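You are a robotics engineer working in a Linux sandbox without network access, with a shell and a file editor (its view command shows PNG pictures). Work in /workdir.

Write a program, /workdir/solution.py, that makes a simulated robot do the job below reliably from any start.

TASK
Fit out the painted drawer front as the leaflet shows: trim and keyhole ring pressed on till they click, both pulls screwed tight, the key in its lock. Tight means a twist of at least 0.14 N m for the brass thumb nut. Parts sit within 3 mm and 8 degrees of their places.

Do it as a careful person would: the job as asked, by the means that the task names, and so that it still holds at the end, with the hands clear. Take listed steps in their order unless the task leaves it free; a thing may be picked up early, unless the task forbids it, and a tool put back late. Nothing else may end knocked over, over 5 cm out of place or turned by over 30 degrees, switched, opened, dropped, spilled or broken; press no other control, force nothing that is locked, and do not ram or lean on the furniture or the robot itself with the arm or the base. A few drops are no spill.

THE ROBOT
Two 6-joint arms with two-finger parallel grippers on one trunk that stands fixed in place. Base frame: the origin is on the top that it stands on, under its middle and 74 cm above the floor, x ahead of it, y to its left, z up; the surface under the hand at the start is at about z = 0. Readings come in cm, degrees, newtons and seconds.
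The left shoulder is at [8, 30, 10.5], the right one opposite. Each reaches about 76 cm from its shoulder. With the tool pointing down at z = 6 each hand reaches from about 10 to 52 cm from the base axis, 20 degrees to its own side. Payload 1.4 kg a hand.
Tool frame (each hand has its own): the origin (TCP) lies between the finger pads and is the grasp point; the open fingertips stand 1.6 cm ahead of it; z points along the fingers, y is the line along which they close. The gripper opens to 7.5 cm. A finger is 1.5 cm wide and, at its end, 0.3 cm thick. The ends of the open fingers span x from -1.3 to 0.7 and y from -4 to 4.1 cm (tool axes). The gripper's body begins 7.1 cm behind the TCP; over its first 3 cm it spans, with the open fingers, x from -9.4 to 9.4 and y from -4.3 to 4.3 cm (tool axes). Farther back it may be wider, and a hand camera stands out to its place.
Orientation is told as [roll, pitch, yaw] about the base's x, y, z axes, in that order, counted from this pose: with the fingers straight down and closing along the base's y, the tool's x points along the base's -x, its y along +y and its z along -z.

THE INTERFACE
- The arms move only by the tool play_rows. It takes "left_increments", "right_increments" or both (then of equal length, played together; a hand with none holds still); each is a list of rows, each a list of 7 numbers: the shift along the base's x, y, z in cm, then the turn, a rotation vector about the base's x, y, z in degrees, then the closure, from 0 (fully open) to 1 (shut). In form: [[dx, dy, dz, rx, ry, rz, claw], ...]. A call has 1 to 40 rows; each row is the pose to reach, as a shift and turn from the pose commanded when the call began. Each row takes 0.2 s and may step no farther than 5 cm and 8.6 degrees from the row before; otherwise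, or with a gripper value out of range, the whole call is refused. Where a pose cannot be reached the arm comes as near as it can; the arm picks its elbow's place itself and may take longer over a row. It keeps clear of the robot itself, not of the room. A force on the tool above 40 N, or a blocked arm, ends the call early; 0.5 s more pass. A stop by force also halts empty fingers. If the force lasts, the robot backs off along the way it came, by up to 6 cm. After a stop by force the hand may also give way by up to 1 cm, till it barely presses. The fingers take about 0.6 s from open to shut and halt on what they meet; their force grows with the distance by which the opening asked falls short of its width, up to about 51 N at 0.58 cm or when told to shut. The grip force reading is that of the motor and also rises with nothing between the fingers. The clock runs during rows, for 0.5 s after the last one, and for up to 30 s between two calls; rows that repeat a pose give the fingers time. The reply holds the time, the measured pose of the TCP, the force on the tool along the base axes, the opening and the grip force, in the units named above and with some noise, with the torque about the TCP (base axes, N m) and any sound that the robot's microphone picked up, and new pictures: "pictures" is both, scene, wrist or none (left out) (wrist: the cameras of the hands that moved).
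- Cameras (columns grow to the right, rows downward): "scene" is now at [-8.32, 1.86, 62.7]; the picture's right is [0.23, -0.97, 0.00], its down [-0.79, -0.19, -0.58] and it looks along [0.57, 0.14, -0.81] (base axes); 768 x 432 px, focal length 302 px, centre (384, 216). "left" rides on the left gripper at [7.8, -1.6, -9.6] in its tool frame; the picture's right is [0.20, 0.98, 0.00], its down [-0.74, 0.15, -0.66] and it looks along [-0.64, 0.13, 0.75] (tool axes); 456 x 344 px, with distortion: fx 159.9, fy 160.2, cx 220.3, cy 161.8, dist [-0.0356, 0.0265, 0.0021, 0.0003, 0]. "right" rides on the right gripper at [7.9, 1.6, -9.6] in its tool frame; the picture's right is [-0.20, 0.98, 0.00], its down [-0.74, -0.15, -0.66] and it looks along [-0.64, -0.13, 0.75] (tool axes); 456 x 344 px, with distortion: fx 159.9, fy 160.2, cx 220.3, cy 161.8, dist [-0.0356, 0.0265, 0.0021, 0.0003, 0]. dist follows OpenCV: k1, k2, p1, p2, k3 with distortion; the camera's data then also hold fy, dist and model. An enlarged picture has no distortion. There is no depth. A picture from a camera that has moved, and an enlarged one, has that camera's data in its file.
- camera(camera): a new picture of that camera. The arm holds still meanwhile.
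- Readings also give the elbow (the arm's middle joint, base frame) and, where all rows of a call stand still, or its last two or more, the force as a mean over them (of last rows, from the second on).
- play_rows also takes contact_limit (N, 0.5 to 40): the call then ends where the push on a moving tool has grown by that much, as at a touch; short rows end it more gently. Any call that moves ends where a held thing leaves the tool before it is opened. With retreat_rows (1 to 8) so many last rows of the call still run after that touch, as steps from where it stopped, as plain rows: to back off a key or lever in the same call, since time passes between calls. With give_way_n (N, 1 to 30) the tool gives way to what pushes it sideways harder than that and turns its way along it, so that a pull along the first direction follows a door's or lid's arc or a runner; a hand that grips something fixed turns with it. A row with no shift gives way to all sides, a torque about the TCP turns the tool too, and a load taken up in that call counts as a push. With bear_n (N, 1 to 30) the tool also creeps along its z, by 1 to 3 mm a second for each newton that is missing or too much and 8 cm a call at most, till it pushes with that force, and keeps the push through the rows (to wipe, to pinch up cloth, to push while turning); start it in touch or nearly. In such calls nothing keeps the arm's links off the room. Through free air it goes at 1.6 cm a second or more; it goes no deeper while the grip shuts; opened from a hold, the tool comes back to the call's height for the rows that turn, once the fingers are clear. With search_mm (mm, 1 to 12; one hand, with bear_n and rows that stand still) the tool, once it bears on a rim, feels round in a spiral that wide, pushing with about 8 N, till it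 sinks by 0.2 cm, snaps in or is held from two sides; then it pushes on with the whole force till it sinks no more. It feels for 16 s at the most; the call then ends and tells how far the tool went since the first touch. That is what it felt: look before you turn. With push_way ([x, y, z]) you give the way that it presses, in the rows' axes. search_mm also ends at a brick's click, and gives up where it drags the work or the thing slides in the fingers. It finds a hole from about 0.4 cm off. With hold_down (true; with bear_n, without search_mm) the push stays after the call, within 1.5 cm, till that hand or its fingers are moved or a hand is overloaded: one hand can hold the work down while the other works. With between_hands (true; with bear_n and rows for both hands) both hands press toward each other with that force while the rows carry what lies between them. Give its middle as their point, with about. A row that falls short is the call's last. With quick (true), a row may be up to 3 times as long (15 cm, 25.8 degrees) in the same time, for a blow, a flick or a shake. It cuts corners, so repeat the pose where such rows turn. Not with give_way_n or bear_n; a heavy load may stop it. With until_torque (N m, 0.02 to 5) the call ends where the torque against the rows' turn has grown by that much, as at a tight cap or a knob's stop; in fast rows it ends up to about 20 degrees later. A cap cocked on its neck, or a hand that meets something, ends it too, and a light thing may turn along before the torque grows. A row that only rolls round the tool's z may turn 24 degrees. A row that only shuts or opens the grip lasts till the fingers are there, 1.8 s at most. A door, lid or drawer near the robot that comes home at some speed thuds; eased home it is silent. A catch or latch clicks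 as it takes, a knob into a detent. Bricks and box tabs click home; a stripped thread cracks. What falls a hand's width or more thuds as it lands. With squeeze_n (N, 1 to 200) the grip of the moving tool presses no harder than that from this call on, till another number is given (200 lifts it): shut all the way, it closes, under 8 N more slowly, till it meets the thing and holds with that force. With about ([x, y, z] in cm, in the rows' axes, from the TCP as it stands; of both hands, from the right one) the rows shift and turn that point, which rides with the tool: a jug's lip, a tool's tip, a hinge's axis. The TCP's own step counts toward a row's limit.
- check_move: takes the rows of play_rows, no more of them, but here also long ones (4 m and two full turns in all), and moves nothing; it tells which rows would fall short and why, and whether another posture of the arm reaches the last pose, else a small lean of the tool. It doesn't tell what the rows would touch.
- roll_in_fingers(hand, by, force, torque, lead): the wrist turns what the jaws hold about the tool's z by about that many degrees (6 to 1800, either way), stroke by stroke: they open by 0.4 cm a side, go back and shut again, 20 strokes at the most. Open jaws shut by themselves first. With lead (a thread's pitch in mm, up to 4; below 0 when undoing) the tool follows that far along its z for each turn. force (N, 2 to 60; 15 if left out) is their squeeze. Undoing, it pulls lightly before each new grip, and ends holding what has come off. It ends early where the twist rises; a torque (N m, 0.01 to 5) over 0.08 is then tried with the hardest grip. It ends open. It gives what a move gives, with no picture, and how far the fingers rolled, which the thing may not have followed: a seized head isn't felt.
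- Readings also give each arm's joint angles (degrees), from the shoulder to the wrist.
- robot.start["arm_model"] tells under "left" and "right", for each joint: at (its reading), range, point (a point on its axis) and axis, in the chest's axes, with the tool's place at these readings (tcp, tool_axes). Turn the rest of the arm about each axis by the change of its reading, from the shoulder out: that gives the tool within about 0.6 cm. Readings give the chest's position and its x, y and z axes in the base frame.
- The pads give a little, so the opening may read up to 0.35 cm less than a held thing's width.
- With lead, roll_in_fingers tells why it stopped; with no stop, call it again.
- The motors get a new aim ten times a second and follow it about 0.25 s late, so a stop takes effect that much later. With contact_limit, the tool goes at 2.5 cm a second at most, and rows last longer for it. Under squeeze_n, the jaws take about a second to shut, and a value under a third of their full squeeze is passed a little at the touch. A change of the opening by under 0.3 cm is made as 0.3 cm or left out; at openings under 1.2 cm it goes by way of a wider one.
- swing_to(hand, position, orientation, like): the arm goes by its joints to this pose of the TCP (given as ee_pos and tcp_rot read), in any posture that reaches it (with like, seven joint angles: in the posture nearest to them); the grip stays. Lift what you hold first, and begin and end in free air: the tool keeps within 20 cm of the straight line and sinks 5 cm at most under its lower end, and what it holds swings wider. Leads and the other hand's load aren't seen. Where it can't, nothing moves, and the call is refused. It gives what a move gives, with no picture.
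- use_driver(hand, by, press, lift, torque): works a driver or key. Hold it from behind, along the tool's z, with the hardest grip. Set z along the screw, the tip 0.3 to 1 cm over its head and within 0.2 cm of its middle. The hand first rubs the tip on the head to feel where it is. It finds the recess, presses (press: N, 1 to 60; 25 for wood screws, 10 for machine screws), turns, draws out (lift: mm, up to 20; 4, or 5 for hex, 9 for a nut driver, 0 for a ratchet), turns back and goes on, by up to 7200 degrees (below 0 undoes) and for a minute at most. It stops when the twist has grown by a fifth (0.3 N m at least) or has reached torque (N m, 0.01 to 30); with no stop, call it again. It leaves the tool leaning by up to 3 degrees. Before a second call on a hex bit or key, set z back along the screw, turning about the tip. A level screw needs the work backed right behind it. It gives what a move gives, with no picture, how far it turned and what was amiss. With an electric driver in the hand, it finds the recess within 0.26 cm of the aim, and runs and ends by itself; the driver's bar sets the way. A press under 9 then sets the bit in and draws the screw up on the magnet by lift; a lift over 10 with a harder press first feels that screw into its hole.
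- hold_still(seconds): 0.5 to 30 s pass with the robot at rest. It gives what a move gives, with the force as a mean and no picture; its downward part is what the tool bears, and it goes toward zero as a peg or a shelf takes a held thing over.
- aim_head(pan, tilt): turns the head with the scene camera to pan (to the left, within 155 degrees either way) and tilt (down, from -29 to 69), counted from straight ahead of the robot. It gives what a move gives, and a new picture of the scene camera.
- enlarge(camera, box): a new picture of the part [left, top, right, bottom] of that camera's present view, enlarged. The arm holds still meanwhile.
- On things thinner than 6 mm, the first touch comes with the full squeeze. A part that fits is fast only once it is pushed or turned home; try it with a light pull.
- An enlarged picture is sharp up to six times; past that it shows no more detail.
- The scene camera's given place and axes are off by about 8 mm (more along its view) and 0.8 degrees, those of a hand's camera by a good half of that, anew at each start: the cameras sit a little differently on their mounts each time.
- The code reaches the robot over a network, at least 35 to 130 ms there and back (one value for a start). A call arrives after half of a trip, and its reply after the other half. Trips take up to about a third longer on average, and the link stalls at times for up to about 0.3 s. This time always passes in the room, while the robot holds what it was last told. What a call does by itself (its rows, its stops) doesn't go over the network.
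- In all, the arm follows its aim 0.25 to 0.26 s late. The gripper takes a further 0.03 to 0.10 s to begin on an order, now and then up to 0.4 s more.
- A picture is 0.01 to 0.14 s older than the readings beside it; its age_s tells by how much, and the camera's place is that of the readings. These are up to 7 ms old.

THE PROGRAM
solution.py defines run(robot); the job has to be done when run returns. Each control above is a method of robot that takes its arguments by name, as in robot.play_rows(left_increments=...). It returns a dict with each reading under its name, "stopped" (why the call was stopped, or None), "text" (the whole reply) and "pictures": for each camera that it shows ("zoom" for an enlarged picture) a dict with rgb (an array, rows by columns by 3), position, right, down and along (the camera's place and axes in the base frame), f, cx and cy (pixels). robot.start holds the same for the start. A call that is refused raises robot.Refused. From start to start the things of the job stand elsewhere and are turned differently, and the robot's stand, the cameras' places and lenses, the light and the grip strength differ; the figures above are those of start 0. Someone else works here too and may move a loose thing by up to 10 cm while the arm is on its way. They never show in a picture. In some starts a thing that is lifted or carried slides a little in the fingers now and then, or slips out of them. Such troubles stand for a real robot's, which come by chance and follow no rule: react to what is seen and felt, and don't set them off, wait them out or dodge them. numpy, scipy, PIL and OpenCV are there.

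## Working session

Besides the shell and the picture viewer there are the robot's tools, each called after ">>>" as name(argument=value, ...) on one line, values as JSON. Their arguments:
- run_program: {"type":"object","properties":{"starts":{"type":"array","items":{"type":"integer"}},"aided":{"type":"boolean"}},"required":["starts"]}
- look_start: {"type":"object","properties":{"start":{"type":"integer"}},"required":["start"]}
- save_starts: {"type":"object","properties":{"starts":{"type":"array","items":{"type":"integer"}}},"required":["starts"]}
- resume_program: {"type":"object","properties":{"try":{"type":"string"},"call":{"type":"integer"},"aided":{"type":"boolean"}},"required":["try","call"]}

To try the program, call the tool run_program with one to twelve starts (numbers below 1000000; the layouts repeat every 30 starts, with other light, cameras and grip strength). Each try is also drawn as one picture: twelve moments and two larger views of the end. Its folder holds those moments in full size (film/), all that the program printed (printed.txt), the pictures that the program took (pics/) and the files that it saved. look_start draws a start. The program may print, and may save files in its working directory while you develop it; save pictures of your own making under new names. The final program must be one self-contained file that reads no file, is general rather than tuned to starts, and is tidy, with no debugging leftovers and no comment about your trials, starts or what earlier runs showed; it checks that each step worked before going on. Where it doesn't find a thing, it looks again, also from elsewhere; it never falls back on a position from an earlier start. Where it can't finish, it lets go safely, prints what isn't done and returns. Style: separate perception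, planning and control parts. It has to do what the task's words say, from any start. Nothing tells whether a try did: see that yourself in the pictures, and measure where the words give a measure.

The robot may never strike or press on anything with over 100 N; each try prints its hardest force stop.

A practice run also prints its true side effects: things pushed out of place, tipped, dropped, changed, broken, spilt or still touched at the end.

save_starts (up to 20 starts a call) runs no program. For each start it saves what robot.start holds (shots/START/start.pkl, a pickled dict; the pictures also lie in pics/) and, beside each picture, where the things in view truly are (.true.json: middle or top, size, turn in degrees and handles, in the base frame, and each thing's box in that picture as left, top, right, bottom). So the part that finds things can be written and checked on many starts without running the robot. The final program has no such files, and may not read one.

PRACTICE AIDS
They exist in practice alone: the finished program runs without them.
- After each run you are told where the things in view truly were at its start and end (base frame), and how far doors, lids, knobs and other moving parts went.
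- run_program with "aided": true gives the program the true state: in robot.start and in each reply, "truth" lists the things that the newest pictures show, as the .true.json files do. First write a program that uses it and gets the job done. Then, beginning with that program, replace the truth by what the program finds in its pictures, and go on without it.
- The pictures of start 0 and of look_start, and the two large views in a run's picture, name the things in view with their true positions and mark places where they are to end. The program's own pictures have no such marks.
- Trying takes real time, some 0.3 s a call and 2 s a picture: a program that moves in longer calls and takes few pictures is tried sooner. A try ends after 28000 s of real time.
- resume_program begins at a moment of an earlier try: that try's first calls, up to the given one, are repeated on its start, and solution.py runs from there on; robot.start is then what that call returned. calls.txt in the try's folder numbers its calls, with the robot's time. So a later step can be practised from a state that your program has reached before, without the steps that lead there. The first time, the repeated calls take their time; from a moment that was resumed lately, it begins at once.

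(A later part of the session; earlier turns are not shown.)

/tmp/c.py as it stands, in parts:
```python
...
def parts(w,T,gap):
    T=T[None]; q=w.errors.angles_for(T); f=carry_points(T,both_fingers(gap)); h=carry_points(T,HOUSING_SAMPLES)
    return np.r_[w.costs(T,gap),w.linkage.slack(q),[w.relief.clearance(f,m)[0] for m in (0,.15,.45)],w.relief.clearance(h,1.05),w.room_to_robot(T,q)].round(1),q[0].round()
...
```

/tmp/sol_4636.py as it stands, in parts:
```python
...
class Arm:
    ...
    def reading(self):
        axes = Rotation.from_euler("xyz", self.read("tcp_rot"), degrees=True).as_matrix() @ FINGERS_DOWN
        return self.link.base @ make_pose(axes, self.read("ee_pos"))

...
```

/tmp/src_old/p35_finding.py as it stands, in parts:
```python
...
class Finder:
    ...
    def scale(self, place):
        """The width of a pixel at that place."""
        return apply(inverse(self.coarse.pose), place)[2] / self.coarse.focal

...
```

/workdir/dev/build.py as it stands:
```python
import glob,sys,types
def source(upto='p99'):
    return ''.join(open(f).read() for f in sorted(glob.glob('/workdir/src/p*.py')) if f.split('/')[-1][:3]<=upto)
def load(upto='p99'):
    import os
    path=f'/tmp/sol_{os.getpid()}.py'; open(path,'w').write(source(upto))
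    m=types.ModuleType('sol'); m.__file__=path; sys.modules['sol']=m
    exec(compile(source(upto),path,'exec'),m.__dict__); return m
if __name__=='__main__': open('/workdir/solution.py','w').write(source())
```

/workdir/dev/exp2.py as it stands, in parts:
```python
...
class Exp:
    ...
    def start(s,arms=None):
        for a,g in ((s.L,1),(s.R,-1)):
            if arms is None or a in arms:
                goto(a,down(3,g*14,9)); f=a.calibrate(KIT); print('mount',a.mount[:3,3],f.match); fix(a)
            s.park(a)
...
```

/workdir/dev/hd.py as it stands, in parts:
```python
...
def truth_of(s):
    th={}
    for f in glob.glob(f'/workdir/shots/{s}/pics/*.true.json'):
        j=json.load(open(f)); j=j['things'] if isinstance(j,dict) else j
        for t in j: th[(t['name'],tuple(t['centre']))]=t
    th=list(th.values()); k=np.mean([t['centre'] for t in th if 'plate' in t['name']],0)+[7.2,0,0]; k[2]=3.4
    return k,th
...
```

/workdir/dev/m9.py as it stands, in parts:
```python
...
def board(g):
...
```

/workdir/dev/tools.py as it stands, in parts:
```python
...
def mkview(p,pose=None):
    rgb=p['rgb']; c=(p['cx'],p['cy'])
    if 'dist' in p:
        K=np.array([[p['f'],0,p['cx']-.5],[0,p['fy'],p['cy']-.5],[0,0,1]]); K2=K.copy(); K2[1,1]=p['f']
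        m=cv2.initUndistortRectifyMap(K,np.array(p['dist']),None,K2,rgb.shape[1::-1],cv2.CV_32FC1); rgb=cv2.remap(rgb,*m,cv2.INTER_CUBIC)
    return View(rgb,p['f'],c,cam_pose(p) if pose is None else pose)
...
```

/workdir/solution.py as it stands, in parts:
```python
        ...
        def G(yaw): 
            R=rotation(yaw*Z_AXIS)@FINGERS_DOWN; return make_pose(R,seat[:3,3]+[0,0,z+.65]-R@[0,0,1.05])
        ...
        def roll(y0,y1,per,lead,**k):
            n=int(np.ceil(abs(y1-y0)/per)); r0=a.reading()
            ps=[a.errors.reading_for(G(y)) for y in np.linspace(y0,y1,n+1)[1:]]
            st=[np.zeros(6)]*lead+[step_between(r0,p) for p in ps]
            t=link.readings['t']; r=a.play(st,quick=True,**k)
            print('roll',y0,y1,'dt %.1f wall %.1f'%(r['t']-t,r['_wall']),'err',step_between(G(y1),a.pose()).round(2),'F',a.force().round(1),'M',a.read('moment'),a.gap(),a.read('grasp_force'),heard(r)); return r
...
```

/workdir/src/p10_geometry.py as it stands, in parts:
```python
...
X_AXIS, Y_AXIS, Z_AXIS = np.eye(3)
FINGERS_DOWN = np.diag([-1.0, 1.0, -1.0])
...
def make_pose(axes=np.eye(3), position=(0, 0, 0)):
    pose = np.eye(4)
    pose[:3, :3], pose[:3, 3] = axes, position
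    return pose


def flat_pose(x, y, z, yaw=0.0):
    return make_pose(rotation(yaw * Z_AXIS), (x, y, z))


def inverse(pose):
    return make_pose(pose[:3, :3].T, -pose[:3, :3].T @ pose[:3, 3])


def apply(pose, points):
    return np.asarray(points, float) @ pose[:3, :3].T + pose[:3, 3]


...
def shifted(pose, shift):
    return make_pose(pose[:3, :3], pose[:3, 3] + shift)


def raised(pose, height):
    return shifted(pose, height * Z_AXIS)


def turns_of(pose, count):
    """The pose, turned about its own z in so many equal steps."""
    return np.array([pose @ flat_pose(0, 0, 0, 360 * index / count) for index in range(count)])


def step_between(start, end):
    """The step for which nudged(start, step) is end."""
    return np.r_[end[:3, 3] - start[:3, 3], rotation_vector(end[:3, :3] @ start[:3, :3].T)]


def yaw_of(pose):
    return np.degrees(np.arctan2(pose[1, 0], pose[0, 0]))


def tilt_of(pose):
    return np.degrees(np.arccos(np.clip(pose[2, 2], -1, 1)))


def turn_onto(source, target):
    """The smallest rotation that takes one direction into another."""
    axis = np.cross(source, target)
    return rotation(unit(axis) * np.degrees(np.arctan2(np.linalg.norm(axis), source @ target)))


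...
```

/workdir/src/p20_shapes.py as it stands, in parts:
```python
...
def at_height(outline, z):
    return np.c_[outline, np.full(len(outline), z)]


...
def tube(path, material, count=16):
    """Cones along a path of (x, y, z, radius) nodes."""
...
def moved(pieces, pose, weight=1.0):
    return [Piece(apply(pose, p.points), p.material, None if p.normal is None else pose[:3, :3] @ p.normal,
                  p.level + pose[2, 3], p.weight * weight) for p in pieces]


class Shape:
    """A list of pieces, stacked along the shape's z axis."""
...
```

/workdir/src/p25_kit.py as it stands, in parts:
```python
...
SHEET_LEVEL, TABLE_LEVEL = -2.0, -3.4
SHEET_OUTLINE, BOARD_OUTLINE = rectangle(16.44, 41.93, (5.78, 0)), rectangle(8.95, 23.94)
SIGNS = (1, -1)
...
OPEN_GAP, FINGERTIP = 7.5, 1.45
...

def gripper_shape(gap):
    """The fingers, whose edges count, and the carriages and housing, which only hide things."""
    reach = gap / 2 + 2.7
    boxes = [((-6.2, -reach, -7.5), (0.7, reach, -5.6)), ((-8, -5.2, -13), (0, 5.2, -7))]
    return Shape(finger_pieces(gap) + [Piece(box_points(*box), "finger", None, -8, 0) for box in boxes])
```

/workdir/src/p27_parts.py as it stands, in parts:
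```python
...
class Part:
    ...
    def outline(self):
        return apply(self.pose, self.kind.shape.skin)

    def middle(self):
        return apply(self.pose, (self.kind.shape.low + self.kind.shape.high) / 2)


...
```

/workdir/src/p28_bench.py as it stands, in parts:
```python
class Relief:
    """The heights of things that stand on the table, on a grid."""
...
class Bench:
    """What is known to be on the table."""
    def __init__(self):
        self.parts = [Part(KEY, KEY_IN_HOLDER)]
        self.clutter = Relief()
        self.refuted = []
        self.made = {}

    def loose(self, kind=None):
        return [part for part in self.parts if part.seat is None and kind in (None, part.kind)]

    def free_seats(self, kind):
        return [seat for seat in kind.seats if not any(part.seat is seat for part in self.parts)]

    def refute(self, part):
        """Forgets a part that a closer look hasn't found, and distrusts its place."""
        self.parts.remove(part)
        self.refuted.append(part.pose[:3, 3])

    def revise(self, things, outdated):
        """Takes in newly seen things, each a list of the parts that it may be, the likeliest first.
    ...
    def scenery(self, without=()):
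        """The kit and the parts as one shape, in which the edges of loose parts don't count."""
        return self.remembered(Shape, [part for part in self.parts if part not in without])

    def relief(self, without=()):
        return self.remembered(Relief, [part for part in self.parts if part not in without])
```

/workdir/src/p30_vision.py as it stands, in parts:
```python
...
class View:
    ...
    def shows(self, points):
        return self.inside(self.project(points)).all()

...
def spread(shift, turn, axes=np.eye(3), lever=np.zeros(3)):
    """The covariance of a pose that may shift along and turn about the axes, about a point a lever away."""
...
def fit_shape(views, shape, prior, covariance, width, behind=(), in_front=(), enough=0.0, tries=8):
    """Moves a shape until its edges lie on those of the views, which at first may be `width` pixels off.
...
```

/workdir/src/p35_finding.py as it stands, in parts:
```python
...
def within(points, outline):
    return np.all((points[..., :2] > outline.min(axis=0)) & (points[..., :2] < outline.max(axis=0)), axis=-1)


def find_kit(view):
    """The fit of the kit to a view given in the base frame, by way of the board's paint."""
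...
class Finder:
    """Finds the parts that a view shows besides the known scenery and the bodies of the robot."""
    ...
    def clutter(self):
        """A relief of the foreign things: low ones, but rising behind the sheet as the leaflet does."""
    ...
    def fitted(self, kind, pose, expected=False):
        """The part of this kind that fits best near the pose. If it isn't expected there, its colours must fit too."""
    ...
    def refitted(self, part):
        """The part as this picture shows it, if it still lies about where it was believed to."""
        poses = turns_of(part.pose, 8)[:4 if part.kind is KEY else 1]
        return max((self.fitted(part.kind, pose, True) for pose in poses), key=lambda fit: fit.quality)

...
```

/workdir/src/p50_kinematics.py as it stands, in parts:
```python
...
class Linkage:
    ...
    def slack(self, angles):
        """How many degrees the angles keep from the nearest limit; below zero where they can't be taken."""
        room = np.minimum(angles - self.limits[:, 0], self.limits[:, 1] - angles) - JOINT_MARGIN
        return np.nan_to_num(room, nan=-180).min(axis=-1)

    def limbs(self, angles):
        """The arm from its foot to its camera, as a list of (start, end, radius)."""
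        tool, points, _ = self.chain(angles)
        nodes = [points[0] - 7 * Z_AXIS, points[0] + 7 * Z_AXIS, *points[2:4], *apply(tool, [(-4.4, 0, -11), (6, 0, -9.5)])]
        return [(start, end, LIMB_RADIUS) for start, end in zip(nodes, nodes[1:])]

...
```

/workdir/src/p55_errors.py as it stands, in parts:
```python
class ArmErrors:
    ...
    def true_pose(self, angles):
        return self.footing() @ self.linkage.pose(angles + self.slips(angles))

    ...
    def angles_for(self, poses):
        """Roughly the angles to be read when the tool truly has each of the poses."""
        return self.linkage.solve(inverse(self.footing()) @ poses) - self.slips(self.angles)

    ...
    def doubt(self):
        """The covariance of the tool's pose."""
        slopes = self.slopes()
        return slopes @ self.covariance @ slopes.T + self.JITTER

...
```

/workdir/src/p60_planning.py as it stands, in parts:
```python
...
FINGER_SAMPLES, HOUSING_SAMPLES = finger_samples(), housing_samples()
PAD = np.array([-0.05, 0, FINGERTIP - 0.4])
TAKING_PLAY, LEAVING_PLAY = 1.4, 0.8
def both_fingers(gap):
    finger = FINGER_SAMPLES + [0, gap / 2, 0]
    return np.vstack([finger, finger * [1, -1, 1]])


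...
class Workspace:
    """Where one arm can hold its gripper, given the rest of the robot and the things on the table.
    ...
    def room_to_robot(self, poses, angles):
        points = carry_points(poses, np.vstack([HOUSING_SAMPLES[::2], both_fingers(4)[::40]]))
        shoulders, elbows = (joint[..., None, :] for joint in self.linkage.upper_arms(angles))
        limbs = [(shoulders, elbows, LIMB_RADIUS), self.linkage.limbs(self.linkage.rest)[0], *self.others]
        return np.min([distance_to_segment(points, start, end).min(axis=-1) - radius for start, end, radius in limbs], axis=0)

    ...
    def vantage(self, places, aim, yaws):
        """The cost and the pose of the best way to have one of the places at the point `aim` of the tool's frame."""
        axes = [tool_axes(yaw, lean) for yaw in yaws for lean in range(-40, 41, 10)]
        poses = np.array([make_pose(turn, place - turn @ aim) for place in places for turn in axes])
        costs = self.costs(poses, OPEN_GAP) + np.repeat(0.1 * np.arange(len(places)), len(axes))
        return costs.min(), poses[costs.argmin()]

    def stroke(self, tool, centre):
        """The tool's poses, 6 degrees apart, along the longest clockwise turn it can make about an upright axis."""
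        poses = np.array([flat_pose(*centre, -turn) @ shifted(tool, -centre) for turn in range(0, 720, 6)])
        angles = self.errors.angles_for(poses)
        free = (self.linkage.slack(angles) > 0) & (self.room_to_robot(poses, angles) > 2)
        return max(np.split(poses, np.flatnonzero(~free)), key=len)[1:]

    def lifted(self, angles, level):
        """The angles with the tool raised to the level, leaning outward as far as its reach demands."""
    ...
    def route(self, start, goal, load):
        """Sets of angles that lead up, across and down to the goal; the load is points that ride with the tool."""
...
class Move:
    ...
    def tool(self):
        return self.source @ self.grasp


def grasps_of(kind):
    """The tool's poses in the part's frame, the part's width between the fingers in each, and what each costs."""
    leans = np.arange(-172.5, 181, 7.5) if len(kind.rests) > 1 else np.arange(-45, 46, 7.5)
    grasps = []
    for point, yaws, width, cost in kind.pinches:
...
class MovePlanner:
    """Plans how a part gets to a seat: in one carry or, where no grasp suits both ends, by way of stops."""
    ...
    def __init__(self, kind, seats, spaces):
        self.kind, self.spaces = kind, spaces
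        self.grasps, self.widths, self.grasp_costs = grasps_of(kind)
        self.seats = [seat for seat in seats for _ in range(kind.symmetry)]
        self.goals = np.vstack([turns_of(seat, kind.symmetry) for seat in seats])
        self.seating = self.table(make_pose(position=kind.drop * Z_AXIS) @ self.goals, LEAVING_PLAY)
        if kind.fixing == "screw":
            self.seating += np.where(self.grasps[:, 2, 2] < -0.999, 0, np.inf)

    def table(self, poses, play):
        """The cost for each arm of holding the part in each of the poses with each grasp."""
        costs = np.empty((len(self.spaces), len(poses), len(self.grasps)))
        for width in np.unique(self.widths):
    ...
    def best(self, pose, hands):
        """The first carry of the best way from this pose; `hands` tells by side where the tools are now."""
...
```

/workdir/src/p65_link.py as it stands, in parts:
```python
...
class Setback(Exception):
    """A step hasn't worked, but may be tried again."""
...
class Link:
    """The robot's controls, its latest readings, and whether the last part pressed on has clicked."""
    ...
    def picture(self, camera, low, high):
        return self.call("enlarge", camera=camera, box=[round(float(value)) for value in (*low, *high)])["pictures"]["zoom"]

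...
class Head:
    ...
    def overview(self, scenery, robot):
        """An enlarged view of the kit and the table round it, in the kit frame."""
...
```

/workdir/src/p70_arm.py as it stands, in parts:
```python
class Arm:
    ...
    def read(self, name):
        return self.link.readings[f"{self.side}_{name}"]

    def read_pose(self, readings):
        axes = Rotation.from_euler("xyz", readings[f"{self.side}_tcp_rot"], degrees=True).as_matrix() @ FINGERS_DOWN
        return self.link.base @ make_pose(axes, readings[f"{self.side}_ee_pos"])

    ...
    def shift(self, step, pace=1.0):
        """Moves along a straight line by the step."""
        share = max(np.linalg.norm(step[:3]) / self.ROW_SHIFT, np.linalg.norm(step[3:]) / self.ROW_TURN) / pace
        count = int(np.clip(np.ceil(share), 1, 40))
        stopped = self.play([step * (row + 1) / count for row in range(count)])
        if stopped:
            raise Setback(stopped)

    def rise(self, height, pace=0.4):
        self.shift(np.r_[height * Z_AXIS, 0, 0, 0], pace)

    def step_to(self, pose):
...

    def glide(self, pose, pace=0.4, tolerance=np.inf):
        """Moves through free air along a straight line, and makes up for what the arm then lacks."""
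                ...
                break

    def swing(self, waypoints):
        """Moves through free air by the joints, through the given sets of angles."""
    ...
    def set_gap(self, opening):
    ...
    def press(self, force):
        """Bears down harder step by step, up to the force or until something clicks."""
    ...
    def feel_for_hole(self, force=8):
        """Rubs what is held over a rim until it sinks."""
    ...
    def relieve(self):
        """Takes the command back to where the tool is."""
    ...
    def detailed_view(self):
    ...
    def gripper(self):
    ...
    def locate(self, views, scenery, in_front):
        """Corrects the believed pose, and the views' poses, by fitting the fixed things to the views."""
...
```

```bash
cd /workdir; cat > src/p80_hand.py <<'E'


# ======================================================================================
# Control: taking, placing and fastening parts, watched by the hand's camera
# ======================================================================================

class Hand:
    PRESSES = {"click": 31, "insert": 22, "lay": 0}
    FINGERTIP_PRESS = 34

    def __init__(self, arm, bench, others):
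        self.arm, self.bench, self.others = arm, bench, others
        self.parked = self.calibrated = self.located = False
        self.held = None     # the part in the fingers
        self.grip = None     # its pose in the tool's frame
        self.width = None
        self.source = None   # where it was taken from

    def space(self, without=()):
        return Workspace(self.arm.errors, self.others, self.bench.relief(without), self.bench.clutter)

    def held_pose(self):
        return self.arm.pose() @ self.grip

    def tool_for(self, pose, height=0.0):
        """Where the tool is when the part that it holds is that high above the pose."""
        return raised(pose, height) @ inverse(self.grip)

    # ---- moving about

    def travel(self, angles):
        if np.isnan(angles).any():
            raise Setback("a place is out of reach")
        load = both_fingers(max(self.arm.opening, self.arm.gap()))
        if self.held:
            load = np.vstack([load, apply(self.grip, self.held.kind.shape.skin)])
        self.parked = False
        self.arm.swing(self.space().route(self.arm.angles(), angles, load))

    def hover(self, tool, height=0.0):
        self.travel(self.space().lifted(self.arm.errors.angles_for(tool), tool[2, 3] + height))

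    def park(self):
        if not self.parked:
            self.travel(PARKED)
            self.parked = True

    # ---- looking

    def look(self, points=None):
        """Takes a wide picture and a close one of the points, and finds the tool's pose by them."""
        views = [self.arm.view()]
        if points is not None:
            distances = np.linalg.norm((points - self.arm.pose()[:3, 3])[:, :2], axis=1)
            views.append(self.arm.view(points[distances < max(7, distances.min() + 3)]))
        carried = [(self.held.kind.shape, self.held_pose())] if self.held else []
        self.located = self.arm.locate(views, self.bench.scenery(), [*carried, self.arm.gripper()])
        return views

    def calibrate(self):
        """Finds where the camera sits, with the fingers over the bright board."""
        side = np.sign(self.arm.linkage.points[0, 1])
        for x, y in ((3, 14), (3, 6), (0, 18)):
            self.arm.opening = OPEN_GAP
            self.hover(self.space().vantage(np.array([(x, side * y, 0)]), (0, 0, 9), (0, 20, -20))[1])
            self.calibrated = self.arm.calibrate(self.bench.scenery()) or self.calibrated
            self.look()
            if self.calibrated and self.located:
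                return
        raise Setback(f"the {self.arm.side} hand's camera doesn't make out the fingers and the board")

    def search(self, doubted=()):
        survey(self.bench, self.arm.detailed_view(), [self.arm.gripper()], doubted)

    def measure(self, part):
        """The part as a close picture shows it, and that picture."""
        view = self.look(part.outline())[-1]
        finder = Finder(view, self.bench.scenery([part]), self.bench.relief([part]), [self.arm.gripper()])
        return finder.refitted(part), view

    def examine(self, part):
        """The loose part as it looks from close by; if it isn't as expected, it is sought round about."""
        seen, view = self.measure(part)
        too_long = part.kind.shape.radius > 10
        if seen.quality > (0.55 if too_long else SURE_QUALITY):
            part.pose, part.quality = seen.pose, seen.quality
            return part
        known, found = list(self.bench.parts), []
        if not too_long:
            survey(self.bench, view, [self.arm.gripper()], [part])
            found = [other for other in self.bench.loose(part.kind) if other not in known]
            if all(other.quality < 0.5 for other in found):
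                self.search(found)
                found = [other for other in self.bench.loose(part.kind) if other not in known]
        if not found:
            self.bench.refute(part)
            raise Setback(f"the {part.kind.name} isn't where it was seen")
        return max(found, key=lambda other: other.quality)

    def watch(self, goal=None):
        """Measures anew where the tool is and how the part sits in it."""
        if not self.grips():
            raise Setback(f"the {self.held.kind.name} has left the fingers")
        shape = self.held.kind.shape
        views = self.look(np.vstack([apply(pose, shape.skin) for pose in (self.held_pose(), goal) if pose is not None]))
        tool, pose = self.arm.pose(), self.held_pose()
        slides = spread(np.array([0.3, 0.1, 0.3]), np.array([1.5, 5, 1.5]), tool[:3, :3], apply(tool, PAD) - pose[:3, 3])
        fit = fit_shape(views, shape, pose, slides, 0.5 * views[-1].scale(apply(tool, PAD)),
                        [(self.bench.scenery(), np.eye(4))], [self.arm.gripper()], enough=0.6, tries=5)
        if fit.match > 0.45:
            self.grip = inverse(tool) @ fit.pose

    # ---- taking and leaving

    def grips(self):
        return 0.6 * self.width < self.arm.gap() < self.width + 0.4

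    def take(self, part, move):
        arm, grasp = self.arm, inverse(part.pose) @ move.tool()
        arm.opening = move.width + TAKING_PLAY
        arm.glide(raised(move.tool(), 1.8))
        seen, _ = self.measure(part)
        if seen.quality < LEAST_QUALITY:
            raise Setback(f"the {part.kind.name} has moved")
        if seen.quality > 0.8 * part.quality:
            part.pose = seen.pose
        if np.linalg.norm(arm.step_to(part.pose @ grasp)[:2]) > 0.3:
            arm.glide(raised(part.pose @ grasp, 1.8))
        arm.glide(part.pose @ grasp, 0.2, 0.15)
        arm.set_gap(0)
        self.width = move.width
        if not self.grips():
            part.quality *= 0.8
            raise Setback(f"the fingers have missed the {part.kind.name}")
        self.bench.parts.remove(part)
        self.held, self.source, self.grip = part, part.pose, inverse(arm.pose()) @ part.pose
        arm.rise(3.5)
        self.watch()

    def let_go(self, pose):
        """Opens the fingers; the part is then taken to lie loose in this pose."""
        part = self.held
        self.arm.relieve()
        self.arm.set_gap(self.width + LEAVING_PLAY)
        part.pose, part.quality, self.held = pose, 1.0, None
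        self.bench.parts.append(part)
        return part

    def put_down(self, goal):
        kind = self.held.kind
        self.hover(self.tool_for(goal), 3)
        self.watch(goal)
        self.arm.glide(self.tool_for(goal, 0.5), 0.3, 0.2)
        self.arm.shift(self.arm.step_to(self.tool_for(goal)), 0.1)
        if 1 < tilt_of(goal) <= kind.rights + 1:
            lowest = apply(goal, kind.shape.points)[:, 2].min()
            goal = make_pose(turn_onto(goal[:3, 2], Z_AXIS) @ goal[:3, :3], (*goal[:2, 3], lowest - 0.1))
        self.let_go(goal)
        self.arm.rise(3.5)

    def back_off(self):
        """Frees the hand after a setback: what it holds goes back where it came from. Tells where a part has fallen."""
        self.arm.relieve()
        source, self.source = self.source, None
        if self.held and source is not None and self.arm.gap() > 0.6 * self.width:
            self.arm.rise(2.5)
            self.width = self.arm.gap()
            return self.put_down(source)
        fallen, self.held = self.held and self.arm.pose()[:3, 3], None
        self.arm.set_gap(min(self.arm.gap() + 1, OPEN_GAP))
        self.arm.rise(max(0, min(4, 8 - self.arm.pose()[2, 3])))
        return fallen

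    # ---- fitting

    def hole_offsets(self, goal):
        holes = at_height(self.held.kind.holes, 0)
        return apply(self.held_pose(), holes) - apply(goal, holes)

    def align(self, goal):
        """Holds the part's holes just above their pegs, studs or barrel."""
        for tolerance in (0.07, 0.07, 0.08, 0.09, 0.1, 0.12, 0.14, 0.2):
            self.arm.glide(self.tool_for(goal, self.held.kind.entry + 0.35), 0.3)
            self.watch(goal)
            if self.located and np.linalg.norm(self.hole_offsets(goal)[:, :2], axis=1).max() < tolerance:
                return
        raise Setback(f"the {self.held.kind.name} can't be lined up with its place")

    def sink(self, goal, depth):
        self.arm.shift(self.arm.step_to(self.tool_for(goal, self.held.kind.entry - depth)), 0.08)

    def engaged(self, goal):
        if not self.arm.link.clicked:
            self.watch(goal)
        return self.arm.link.clicked or self.hole_offsets(goal)[:, 2].max() < self.held.kind.entry - 0.35

    def engage(self, goal):
        """Brings the part's holes onto their pegs, studs or barrel."""
        for _ in range(3):
            self.align(goal)
            self.sink(goal, 0.8)
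            if self.engaged(goal):
                return
            self.arm.feel_for_hole()
            if self.engaged(goal):
                return
            self.arm.relieve()
        raise Setback(f"the {self.held.kind.name} doesn't go on")

    def lies_at(self, part, goal):
        seen, _ = self.measure(part)
        step = step_between(goal, seen.pose)
        turn = np.linalg.norm(step[3:5] if part.kind.spins > 1 else step[3:])
        if seen.quality > LEAST_QUALITY:
            part.pose = seen.pose
        return seen.quality > LEAST_QUALITY and np.linalg.norm(step[:3]) < 0.35 and turn < 7

    def press_with_fingertips(self, part, tool):
        """Presses on the top of a part that lies on its pegs, coming as the tool came with it."""
        top = part.outline()[:, 2].max()
        self.arm.opening = 0.58 * self.width
        self.arm.glide(raised(tool, top + 0.5 - apply(tool, FINGER_SAMPLES)[:, 2].min()), 0.3, 0.12)
        self.arm.press(self.FINGERTIP_PRESS)
        self.arm.relieve()
        self.arm.rise(2.5)

    def fit(self, goal):
        """Puts the part on, presses it home if it needs that, and checks that it sits there."""
        arm, kind = self.arm, self.held.kind
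        arm.link.clicked = False
        self.hover(self.tool_for(goal), kind.entry + 2)
        self.watch(goal)
        self.engage(goal)
        if kind.fixing != "click":
            arm.rise(min(0, kind.drop - self.hole_offsets(goal)[:, 2].mean() - arm.strain[2]), 0.1)
        arm.press(self.PRESSES[kind.fixing])
        tool = self.tool_for(goal)
        part = self.let_go(goal)
        arm.rise(3.5)
        in_place = self.lies_at(part, goal)
        if kind.fixing == "click" and not arm.link.clicked and np.linalg.norm(step_between(goal, part.pose)[:2]) < 0.5:
            self.press_with_fingertips(part, tool)
            in_place = self.lies_at(part, goal)
        if not (arm.link.clicked if kind.fixing == "click" else in_place):
            raise Setback(f"the {kind.name} doesn't sit in its place")
        return part


class NutTurner:
    """Screws the nut that a hand holds onto a stud, stroke by stroke, and tightens it."""
    RETURN_GAP, SQUEEZE = 3.4, 0.15
    TWIST = 0.19

    def __init__(self, hand, seat):
        self.hand, self.arm, self.seat, self.centre = hand, hand.arm, seat, seat[:3, 3]
        self.nut, self.width = hand.held, hand.arm.gap()
        self.start, self.span = hand.space().stroke(self.tool_at(NUT.entry), self.centre)

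    def tool_at(self, height, axes=FINGERS_DOWN):
        """The tool round a nut that is that high above its seat, clear of the plate's boss."""
        return make_pose(axes, self.centre + Z_AXIS * (max(height + 0.3, 0.45) + 0.4) - axes @ PAD)

    def arc(self, tool, first, last, stride):
        """The tool's poses from one clockwise turn about the stud to another."""
        turns = np.linspace(first, last, int(np.ceil(abs(last - first) / stride)) + 1)[:38]
        return [turned_about(tool, self.centre, -turn) for turn in turns]

    def turn(self):
        """How far the tool has come from the start of the stroke."""
        return (yaw_of(self.start) - yaw_of(self.arm.pose()) + 40) % 360 - 40

    def caught(self):
        """Tries by a light pull whether the thread has taken."""
        self.arm.relieve()
        before = self.arm.reading[2, 3]
        self.arm.rise(0.8, 0.1)
        held_back = self.arm.reading[2, 3] - before < 0.4
        self.arm.relieve()
        return held_back

    def set_on(self):
        hand, arm = self.hand, self.arm
        for _ in range(3):
            tool, span = hand.space().stroke(hand.tool_for(self.seat, NUT.entry), self.centre)
            goal = raised(tool @ hand.grip, -NUT.entry)
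            hand.hover(tool, 2)
            hand.watch(goal)
            hand.align(goal)
            hand.sink(goal, 0.55)
            stopped = arm.roll(self.arc(arm.pose(), 0, span, 8), 0)
            if stopped:
                raise Setback(stopped)
            if self.caught():
                hand.let_go(raised(self.seat, NUT.drop))
                return
            arm.rise(1.5)
        raise Setback("the thumb nut doesn't take its thread")

    def height(self):
        """How high the nut still stands above its seat."""
        views = self.hand.look(self.nut.outline())
        fit = fit_shape(views, NUT.shape, self.nut.pose, spread(np.array([0.03, 0.03, 0.2]), 0.3), 14,
                        [(self.hand.bench.scenery([self.nut]), np.eye(4))], [self.arm.gripper()], enough=0.6, tries=4)
        if fit.match < 0.35:
            raise Setback("the thumb nut has come off its stud")
        height = fit.pose[2, 3] - self.centre[2]
        self.nut.pose = raised(self.seat, height)
        return height

    def tighten(self, tool):
        """Turns slowly with the full grip; tells whether the nut has become tight."""
        while self.turn() < self.span - 10:
            if self.arm.roll(self.arc(tool, self.turn(), self.span, 3), 0, until_torque=self.TWIST):
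                return True
        return False

    def run(self):
        self.set_on()
        heights = [NUT.drop]
        for _ in range(40):
            tool = self.tool_at(heights[-1], self.start[:3, :3])
            self.arm.roll(self.arc(tool, self.turn(), 0, 24), self.RETURN_GAP, quick=True)
            heights.append(self.height())
            tool = self.tool_at(heights[-1], self.start[:3, :3])
            stalled = len(heights) > 3 and heights[-3] - heights[-1] < 0.03
            if heights[-1] > 0.04 and not stalled:
                self.arm.roll(self.arc(tool, 0, self.span, 18), self.width - self.SQUEEZE, quick=True)
            elif self.tighten(tool):
                break
        else:
            raise Setback("the thumb nut doesn't get tight")
        self.arm.set_gap(self.RETURN_GAP)
        self.arm.rise(3.5)
        if self.height() > 0.3:
            raise Setback("the thumb nut has jammed on its way down")
        return self.nut
E
cat > src/p90_job.py <<'E'


# ======================================================================================
# The job
# ======================================================================================

class Unfinished(Exception):
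    """A step can't be done."""


class Job:
    ATTEMPTS = 14
    SEARCH_PLACES = [np.array([x, s * y, SHEET_LEVEL]) for x, y in
                     ((17, 41), (2, 42), (15, 28), (-12, 36), (21, 12), (-13, 12), (0, 12)) for s in SIGNS]

    def __init__(self, robot):
        link = Link(robot)
        self.head, self.bench, self.surveyed = Head(link), Bench(), False
        link.base = inverse(self.head.find_kit())
        left, right = Arm(link, "left"), Arm(link, "right")
        mast = (*apply(link.base, [(0, 0, 0), (-3, 0, 60)]), 3.0)
        self.hands = {arm.side: Hand(arm, self.bench, [mast, *other.linkage.limbs(PARKED)])
                      for arm, other in ((left, right), (right, left))}

    def use(self, side):
        """Parks the other hand, and makes this one ready."""
        for other in self.hands.keys() - {side}:
            self.hands[other].park()
        if not self.hands[side].calibrated:
            self.hands[side].calibrate()
        return self.hands[side]

    # ---- finding parts

    def search_from_above(self):
        bodies = []
        for hand in self.hands.values():
            hand.park()
            bodies += [(limbs_shape(hand.arm.linkage.limbs(hand.arm.angles())), np.eye(4)), hand.arm.gripper()]
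        finder = survey(self.bench, self.head.overview(self.bench.scenery(), bodies), bodies)
        if not self.surveyed:
            self.bench.clutter, self.surveyed = finder.clutter(), True

    def search_near(self, place):
        ways = {side: hand.space().vantage(place[None], (0, 0, 12), range(-90, 91, 30)) for side, hand in self.hands.items()}
        side = min(ways, key=lambda side: ways[side][0] + self.hands[side].parked)
        if np.isfinite(ways[side][0]):
            hand = self.use(side)
            hand.arm.opening = OPEN_GAP
            hand.hover(ways[side][1])
            hand.look()
            hand.search()

    def searches(self):
        """Ways to look for a part: with the head, then with a hand, first near where one has gone missing."""
        for _ in range(3):
            yield self.search_from_above
            missed = self.bench.refuted[-1:]
            for place in sorted(self.SEARCH_PLACES, key=lambda place: np.linalg.norm(place - missed) if missed else 0):
                yield functools.partial(self.search_near, place)
            yield self.bench.expect_key

    def find(self, kind, searches):
        """The loose part to take next: one that is in the way on the board, else the one that was seen best."""
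        while not self.bench.loose(kind):
            search = next(searches, None)
            if search is None:
                raise Unfinished(f"no {kind.name} is to be found")
            search()
        return max(self.bench.loose(kind), key=lambda part: part.quality + within(part.middle(), BOARD_OUTLINE))

    # ---- fitting parts

    def plan(self, part):
        spaces = {side: hand.space([part]) for side, hand in self.hands.items()}
        planner = MovePlanner(part.kind, self.bench.free_seats(part.kind), spaces)
        move = planner.best(part.pose, {side: hand.arm.pose() for side, hand in self.hands.items()})
        if not np.isfinite(move.cost):
            self.bench.refute(part)
            raise Setback(f"the {part.kind.name} can't be taken where it lies")
        return move

    def approach(self, part):
        """Brings a hand over the part until a close look bears out the plan; gives the part as seen, and the plan."""
        move = None
        for _ in range(4):
            before, move = move, self.plan(part)
            if before and move.resembles(before):
                break
            hand = self.use(move.side)
            hand.arm.opening = move.width + TAKING_PLAY
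            hand.hover(move.tool(), 5)
            part = hand.examine(part)
        return part, move

    def carry(self, part):
        """Takes the part to a seat, or to a stop on its way there; tells whether it is fitted."""
        part, move = self.approach(part)
        hand = self.hands[move.side]
        hand.take(part, move)
        if move.seat is None:
            hand.put_down(move.goal)
            return False
        part = NutTurner(hand, move.seat).run() if part.kind.fixing == "screw" else hand.fit(move.goal)
        part.pose, part.seat = move.goal, move.seat
        return True

    def recover(self):
        for hand in self.hands.values():
            fallen = None if hand.parked else hand.back_off()
            if fallen is not None:
                self.bench.refuted.append(fallen * [1, 1, 0] + 5 * Z_AXIS)
                self.search_near(fallen * [1, 1, 0])

    def fit_one(self, kind):
        searches, upset = self.searches(), False
        for _ in range(self.ATTEMPTS):
            try:
                if upset:
                    self.recover()
                upset = False
                if self.carry(self.find(kind, searches)):
                    return
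            except Setback as setback:
                print(f"Setback: {setback}")
                upset = True
        raise Unfinished(f"a {kind.name} couldn't be fitted")

    def withdraw(self):
        for hand in self.hands.values():
            for _ in range(3):
                try:
                    if hand.held or hand.arm.gap() < 3:
                        hand.back_off()
                    hand.park()
                    break
                except Setback as setback:
                    print(f"Setback: {setback}")

    def run(self):
        try:
            for kind in LEAFLET_ORDER:
                while self.bench.free_seats(kind):
                    self.fit_one(kind)
            print("The drawer front is fitted out.")
        except Unfinished as reason:
            missing = [f"{len(self.bench.free_seats(kind))} x {kind.name}" for kind in LEAFLET_ORDER if self.bench.free_seats(kind)]
            print(f"Stopped, as {reason}. Not fitted: {', '.join(missing)}.")
        self.withdraw()


def run(robot):
    try:
        job = Job(robot)
    except Setback as reason:
        print(f"Nothing is fitted, as {reason}.")
    else:
        job.run()
E
python3 - <<'E'
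import re
def sub(p,a,b,c=1):
    p='/workdir/src/'+p; s=open(p).read(); assert a in s,(p,a); open(p,'w').write(s.replace(a,b) if c==0 else s.replace(a,b,c))
sub('p10_geometry.py','def turns_of(','''def turned_about(pose, centre, turn):
    """The pose, turned about the upright line through the centre."""
    return flat_pose(*centre, turn) @ shifted(pose, -centre)


def turns_of(''')
sub('p25_kit.py','def gripper_shape(','''def limbs_shape(limbs):
    """Rods round limbs, given as (start, end, radius), that only hide things."""
    rods = [piece for start, end, radius in limbs for piece in tube([(*start, radius), (*end, radius)], "finger")]
    return Shape(moved(rods, np.eye(4), 0))


def gripper_shape(''')
sub('p28_bench.py','''        self.parts = [Part(KEY, KEY_IN_HOLDER)]
        self.clutter = Relief()
        self.refuted = []
        self.made = {}
''','''        self.parts, self.refuted, self.made = [], [], {}
        self.clutter = Relief()
        self.expect_key()

    def expect_key(self):
        """The key is hard to make out from afar, so it is looked for in its holder."""
        if not any(part.kind is KEY for part in self.parts):
            self.parts.append(Part(KEY, KEY_IN_HOLDER, SURE_QUALITY))
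''')
sub('p28_bench.py','        self.parts.remove(part)\n','        self.parts = [other for other in self.parts if other is not part]\n')
s=open('/workdir/src/p35_finding.py').read()
s+='''

def survey(bench, view, robot, doubted=()):
    """Adds to the bench the parts that the view shows, and looks anew at those in doubt."""
    kinds = [kind for kind in LEAFLET_ORDER if kind is not KEY and bench.free_seats(kind)] or [KEY]
    expected = [part for part in bench.loose() if part in doubted or part.quality < SURE_QUALITY and view.shows(part.outline())]
    finder = Finder(view, bench.scenery(expected), bench.relief(expected), robot)
    bench.revise(finder.search(kinds, expected), expected)
    return finder
'''
open('/workdir/src/p35_finding.py','w').write(s)
sub('p60_planning.py','''        """The tool's poses, 6 degrees apart, along the longest clockwise turn it can make about an upright axis."""
        poses = np.array([flat_pose(*centre, -turn) @ shifted(tool, -centre) for turn in range(0, 720, 6)])
        angles = self.errors.angles_for(poses)
        free = (self.linkage.slack(angles) > 0) & (self.room_to_robot(poses, angles) > 2)
        return max(np.split(poses, np.flatnonzero(~free)), key=len)[1:]
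''','''        """The first pose and the angle of the longest clockwise turn that the tool can make about an upright axis."""
        poses = np.array([turned_about(tool, centre, -turn) for turn in range(0, 720, 6)])
        angles = self.errors.angles_for(poses)
        free = (self.linkage.slack(angles) > 0) & (self.room_to_robot(poses, angles) > 2)
        longest = max(np.split(poses, np.flatnonzero(~free)), key=len)
        return longest[min(1, len(longest) - 1)], 6 * max(len(longest) - 2, 0)
''')
sub('p60_planning.py','''        return self.source @ self.grasp

''','''        return self.source @ self.grasp

    def resembles(self, other):
        step = step_between(self.tool(), other.tool())
        return self.side == other.side and np.linalg.norm(step[:3]) < 1.2 and np.linalg.norm(step[3:]) < 17

''')
sub('p60_planning.py','''            self.seating += np.where(self.grasps[:, 2, 2] < -0.999, 0, np.inf)
''','''            self.seating += np.where(self.grasps[:, 2, 2] < -0.999, 0, np.inf)
            for table, space in zip(self.seating, spaces.values()):
                spans = np.array([space.stroke(seat @ make_pose(FINGERS_DOWN, 2 * Z_AXIS), seat[:3, 3])[1] for seat in seats])
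                table += np.repeat(np.where(spans > 90, 1000 / (spans + 1) - 4, np.inf), kind.symmetry)[:, None]
''')
E
python3 dev/build.py; wc -l solution.py; python3 -c "import solution"
```

```text
2238 solution.py
```

```bash
cd /workdir; python3 - <<'E'
def sub(p,a,b):
    p='/workdir/src/'+p; s=open(p).read(); assert a in s,(p,a); open(p,'w').write(s.replace(a,b,1))
sub('p80_hand.py','''        while self.turn() < self.span - 10:
            if self.arm.roll(self.arc(tool, self.turn(), self.span, 3), 0, until_torque=self.TWIST):
                return True
''','''        for _ in range(int(np.ceil(self.span / 110))):
            if self.arm.roll(self.arc(tool, self.turn(), self.span, 3), 0, until_torque=self.TWIST):
                return True
''')
E
cat > dev/harness.py <<'E'
"""Tracing, checkpoints and replay for development runs. install(globals(), ...) wraps the program."""
import pickle, time, sys, io, os, traceback, resource, functools, glob
import numpy as np, cv2
np.set_printoptions(precision=2,suppress=True,linewidth=200)
class Rec:
    def __init__(s,robot,n=0):
        s.r=robot; s.start=robot.start; s.Refused=robot.Refused; s.n=n; s.f=open('log.pkl','wb'); s.t=robot.start.get('t',0)
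        pickle.dump((0,'start',{},robot.start),s.f)
    def __getattr__(s,name):
        f=getattr(s.r,name)
        def g(**k):
            t=time.time(); s.n+=1
            try: o=f(**k)
            except s.Refused as e:
                pickle.dump((s.n,name,k,{'refused':str(e)}),s.f); raise
            c={a:b for a,b in o.items() if a!='text'}; c['_wall']=time.time()-t
            c['pictures']={a:{x:y for x,y in b.items() if x!='rgb'} for a,b in o.get('pictures',{}).items()}
            pickle.dump((s.n,name,k,c),s.f); s.f.flush(); s.t=o.get('t',s.t)
            return o
        return g
def read_log(folder):
    out=[]
    with open(folder+'/log.pkl','rb') as f:
        while True:
            try: out.append(pickle.load(f))
            except Exception: return out
def registry(G):
    R={'KEY_IN_HOLDER':G['KEY_IN_HOLDER']}
    for k in G['LEAFLET_ORDER']:
        R['kind '+k.name]=k
        for i,s in enumerate(k.seats): R[f'seat {k.name} {i}']=s
    for n,v in G.items():
        if isinstance(v,type) and v.__module__==G['Job'].__module__: R['class '+n]=v
    return R
def freeze(G,job,path):
    R={id(v):n for n,v in registry(G).items()}; R[id(job.head.link.robot)]='robot'; R[id(job.bench.made)]='made'
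    def enc(o,memo):
        if id(o) in R: return ('ref',R[id(o)])
        if id(o) in memo: return ('old',memo[id(o)])
        if id(type(o)) in R:
            memo[id(o)]=i=len(memo); return ('obj',i,R[id(type(o))],{k:enc(v,memo) for k,v in vars(o).items() if k not in('smooth','widened')})
        if isinstance(o,dict) and 'text' not in o: return ('dict',{k:enc(v,memo) for k,v in o.items()})
        if isinstance(o,list): return ('list',[enc(v,memo) for v in o])
        return ('raw',o)
    pickle.dump(enc(job,{}),open(path,'wb'))
def thaw(G,path,robot):
    R=registry(G); R['robot']=robot; R['made']={}; memo={}
    def dec(e):
        if e[0]=='ref': return R[e[1]]
        if e[0]=='old': return memo[e[1]]
        if e[0]=='obj':
            o=memo[e[1]]=object.__new__(R[e[2]]); o.__dict__.update({k:dec(v) for k,v in e[3].items()})
            if e[2]=='class Relief': o.widened={}
            return o
        if e[0]=='dict': return {k:dec(v) for k,v in e[1].items()}
        if e[0]=='list': return [dec(v) for v in e[1]]
        return e[1]
    return dec(pickle.load(open(path,'rb')))
def trace(G,rec,out,checkpoints=True):
    t0=time.time(); sb=G['step_between']; last={}
    def say(*a): print(f'{rec.n:4d} {rec.t:6.0f} {time.time()-t0:5.0f}',*a,file=out,flush=True)
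    def P(T): return f"{T[:3,3]} y{G['yaw_of'](T):.0f} t{G['tilt_of'](T):.0f}"
    def tool(T): return f"{T[:3,3]} y{G['yaw_of'](T@G['make_pose'](G['FINGERS_DOWN'])):.0f} l{180-G['tilt_of'](T):.0f}"
    def part(p): return f'{p.kind.name} {P(p.pose)} q{p.quality:.2f}'
    def wrap(cls,name,after=None,before=None):
        owner=G[cls] if cls else None; f=getattr(owner,name) if cls else G[name]
        @functools.wraps(f)
        def g(*a,**k):
            b=before(*a,**k) if before else None
            r=f(*a,**k)
            if after: after(r,b,*a,**k)
            return r
        setattr(owner,name,g) if cls else G.__setitem__(name,g)
    def F(arm): return f"F{np.array(arm.read('contact_force'))} M{np.array(arm.read('moment'))} gap{arm.gap()} g{arm.read('grasp_force')} s{arm.strain}"
    wrap(None,'fit_shape',lambda r,b,*a,**k: last.update(fit=r))
    wrap('Head','find_kit',lambda r,b,s: say('kit',P(r),'m%.2f'%last['fit'].match))
    wrap('Head','overview',lambda r,b,*a: say('overview m%.2f'%last['fit'].match,r.size))
    wrap(None,'survey',lambda r,b,bench,*a,**k: say('survey:',*['\n       '+part(p) for p in bench.loose() if p not in b],'\n       lost:',[p.kind.name for p in b if p not in bench.parts],'known',len(bench.loose())),lambda bench,*a,**k: list(bench.parts))
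    wrap('Arm','calibrate',lambda r,b,s,*a: say('calibrate',s.side,s.mount[:3,3],'m%.2f'%last['fit'].match))
    wrap('Arm','locate',lambda r,b,s,*a: last.update(loc=f"loc{sb(b,s.pose())} m{last['fit'].match:.2f}"+('' if r else ' LOST')),lambda s,*a: s.pose())
    wrap('Hand','look',lambda r,b,s,points=None: points is None and say('  look',last['loc']))
    wrap('Hand','measure',lambda r,b,s,p: say('  measure',last['loc'],'->',part(r[0]),'d',sb(p.pose,r[0].pose)))
    wrap('Hand','watch',lambda r,b,s,goal=None: say('  watch',last['loc'],'dH',sb(s.arm.pose()@b,s.held_pose()),'m%.2f'%last['fit'].match,*(['err',sb(goal,s.held_pose())] if goal is not None else [])),lambda s,*a: s.grip)
    wrap('Hand','travel',lambda r,b,s,q: say(' travel',s.arm.side,tool(s.arm.pose()),'miss',sb(s.arm.errors.true_pose(q),s.arm.pose())[:3],'%.0fs'%(rec.t-b)),lambda *a: rec.t)
    wrap('Job','plan',lambda m,b,s,p: say('plan',part(p),m.side,'cost %.1f'%m.cost,'take',tool(m.tool()),'->','seat' if m.seat is not None else 'STOP',P(m.goal),tool(m.goal@m.grasp),'%.1fs'%(time.process_time()-b)),lambda *a: time.process_time())
    wrap('Job','search_near',None,lambda s,p: say('search_near',p))
    wrap('Arm','set_gap',lambda r,b,s,g: say('  set_gap %.2f'%g,tool(s.pose()),F(s)))
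    wrap('Arm','feel_for_hole',lambda r,b,s: say('  FEEL',sb(b,s.pose()),F(s),{k:v for k,v in s.link.readings.items() if not k.startswith(('left','right','chest','head','t','pic'))}),lambda s: s.pose())
    wrap('Arm','press',lambda r,b,s,f: say('  press',f,'clicked',s.link.clicked,sb(b,s.pose())[:3],F(s)),lambda s,f: s.pose())
    wrap('Hand','sink',lambda r,b,s,goal,d: say('  sink',sb(goal,s.held_pose()),F(s.arm)))
    wrap('Hand','press_with_fingertips',None,lambda *a: say('FINGERTIPS'))
    wrap('Hand','back_off',None,lambda s: say('BACK OFF',s.arm.side,F(s.arm)))
    wrap('Arm','roll',lambda r,b,s,poses,o,**k: say('  roll',len(poses),'%.1f'%o,k,'miss',sb(poses[-1],s.pose()),F(s),r and 'STOPPED '+r[:60]))
    wrap('NutTurner','caught',lambda r,b,s: say('  caught',r,sb(b,s.arm.pose())[:3],'span',s.span),lambda s: s.arm.pose())
    wrap('NutTurner','height',lambda r,b,s: say('  height %.3f'%r,'m%.2f'%last['fit'].match,last['loc']))
    def heard(r,b,s,control,**k):
        if r.get('heard') or r.get('stopped'): say('   HEARD',r.get('heard'),(r.get('stopped') or '')[:150])
    wrap('Link','call',heard)
    def begin(job,kind):
        say('=====',kind.name,'cpu %.0f rss %.0f'%(time.process_time(),resource.getrusage(0).ru_maxrss/1e3))
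        if checkpoints: freeze(G,job,f'job_{rec.n}.pkl')
    wrap('Job','fit_one',None,begin)
    init=G['Setback'].__init__
    def raised(s,*a): init(s,*a); say('SETBACK',*a)
    G['Setback'].__init__=raised
    return say
def install(G,resume=None,steps=None,quiet=True):
    real=G['run']
    def run(robot):
        cv2.setNumThreads(1)
        rec=Rec(robot,resume[1] if resume else 0); out=open('trace.txt','w'); say=trace(G,rec,out); count=[0]
        if quiet: G['print']=lambda *a: (say('PRINT',*a), count.__setitem__(0,count[0]+1) if a[0].startswith('Setback') else print(*a))
        if steps:
            f=G['Job'].fit_one; done=[0]
            def limited(s,k):
                if done[0]>=steps: raise G['Unfinished']('the trial ends here')
                done[0]+=1; f(s,k)
            G['Job'].fit_one=limited
        try:
            if resume: thaw(G,f'/workdir/runs/{resume[0]}/job_{resume[1]}.pkl',rec).run()
            else: real(rec)
        except Exception:
            say(traceback.format_exc()); print(traceback.format_exc()[-500:])
        print('setbacks',count[0],'t %.0f'%rec.t,'calls',rec.n,'cpu %.0f rss %.0f'%(time.process_time(),resource.getrusage(0).ru_maxrss/1e3))
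    G['run']=run
class Done(BaseException): pass
class Replay:
    """Answers the program's calls from a recorded try."""
    class Refused(Exception): pass
    def __init__(s,folder,n=0,until=10**9):
        s.folder=folder; L=read_log(folder); s.start=L[0][3]; s.log={e[0]:e for e in L}; s.n=n; s.t=0; s.until=until
    def __getattr__(s,name):
        def g(**k):
            s.n+=1
            if s.n>s.until or s.n not in s.log: raise Done
            _,n,k0,o=s.log[s.n]
            if n!=name: print('diverged',s.n,n,name); raise Done
            if 'refused' in o: raise s.Refused(o['refused'])
            o=dict(o,text=''); s.t=o.get('t',s.t)
            o['pictures']={c:dict(p,rgb=cv2.imread(f'{s.folder}/pics/{s.n:03d}_{c}.png')[...,::-1].copy()) for c,p in o['pictures'].items()}
            return o
        return g
E
cat > dev/build.py <<'E'
import glob,sys,types
def source(upto='p99'):
    return ''.join(open(f).read() for f in sorted(glob.glob('/workdir/src/p*.py')) if f.split('/')[-1][:3]<=upto)
def load(upto='p99'):
    import os
    path='/tmp/sol.py'; open(path,'w').write(source(upto))
    m=types.ModuleType('sol'); m.__file__=path; sys.modules['sol']=m
    exec(compile(source(upto),path,'exec'),m.__dict__); return m
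if __name__=='__main__':
    # no argument: the clean program; otherwise the arguments of harness.install, e.g. "steps=3" or "resume=('020_start1',412)" or ""
    tail=f"\n\nimport sys\nsys.path.insert(0,'/workdir/dev')\nimport harness\nharness.install(globals(),{sys.argv[1]})\n" if len(sys.argv)>1 else ''
    open('/workdir/solution.py','w').write(source()+tail)
E
cat > /tmp/a.py <<'E'
import sys; sys.path.insert(0,'/workdir/dev')
from hd import *
from harness import Replay
for s in range(8):
    L=load(16,s); k,th=truth_of(s); st=L[0][2]
    t=time.time(); f=find_kit(mkview(st['pictures']['scene'])); line=f'{s} kit {(f.pose[:3,3]-k).round(2)} yaw {yaw_of(f.pose):.1f} m{f.match:.2f} {time.time()-t:.1f}s'
    for side in ('left','right'):
        i=[i for i,(n,a,o) in enumerate(L) if a.get('camera')==side][0]
        class R:
            start=st; Refused=Exception
            def enlarge(s,**a): R.box=a['box']; return L[i][2]
        link=Link(R()); link.base=make_pose(position=-k); a=Arm(link,side); link.readings=L[i-1][2]; a.reading=a.read_pose(link.readings)
        fs=S.fit_shape; out=[]
        S.fit_shape=lambda *x,**y: (out.append(fs(*x,**y)),out[-1])[1]
        t=time.time(); a.calibrate(KIT); S.fit_shape=fs
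        line+=f' | {a.mount[:3,3].round(2)} m{out[0].match:.2f} {time.time()-t:.1f}s'
    print(line,R.box)
E
python3 /tmp/a.py; grep -h mount runs/016_start*/printed.txt | cut -c1-80 | head -16
```

```text
0 kit [0.02 0.31 0.59] yaw -0.8 m0.86 0.2s | [  8.04  -1.98 -10.03] m0.94 0.0s | [ 8.17  1.44 -9.96] m0.90 0.1s [131, 88, 313, 225]
mount [ 8.097 -1.914 -9.95 ] 0.8128476761145836
mount [  7.824   1.468 -10.462] 0.7401571097451766
mount [  8.424  -1.678 -10.054] 0.8050882528769433
    goto(a,down(3,np.clip(y,-16,16),9)); f=a.calibrate(KIT); print('mount',a.mou
mount [ 8.438 -1.119 -9.827] 0.8741420793480933
mount [ 7.566  1.199 -9.061] 0.8857675997056715
mount [  8.078  -1.399 -10.233] 0.803099824122167
mount [ 8.744  2.108 -9.834] 0.8481999153381188
    goto(a,down(3,np.clip(y,-16,16),9)); f=a.calibrate(KIT); print('mount',a.mou
mount [ 7.803 -1.92  -9.455] 0.8530636406080851
    goto(a,down(3,np.clip(y,-16,16),9)); f=a.calibrate(KIT); print('mount',a.mou
mount [ 7.475 -1.8   -9.416] 0.8441027651362967
mount [ 7.306  1.783 -9.912] 0.7386610464132266Traceback (most recent call last):
  File "/tmp/a.py", line 8, in <module>
    i=[i for i,(n,a,o) in enumerate(L) if a.get('camera')==side][0]
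      ~~~~~~~~~~~~~~~~~~~~~~~~~~~~~~~~~~~~~~~~~~~~~~~~~~~~~~~~~~^^^
IndexError: list index out of range
```

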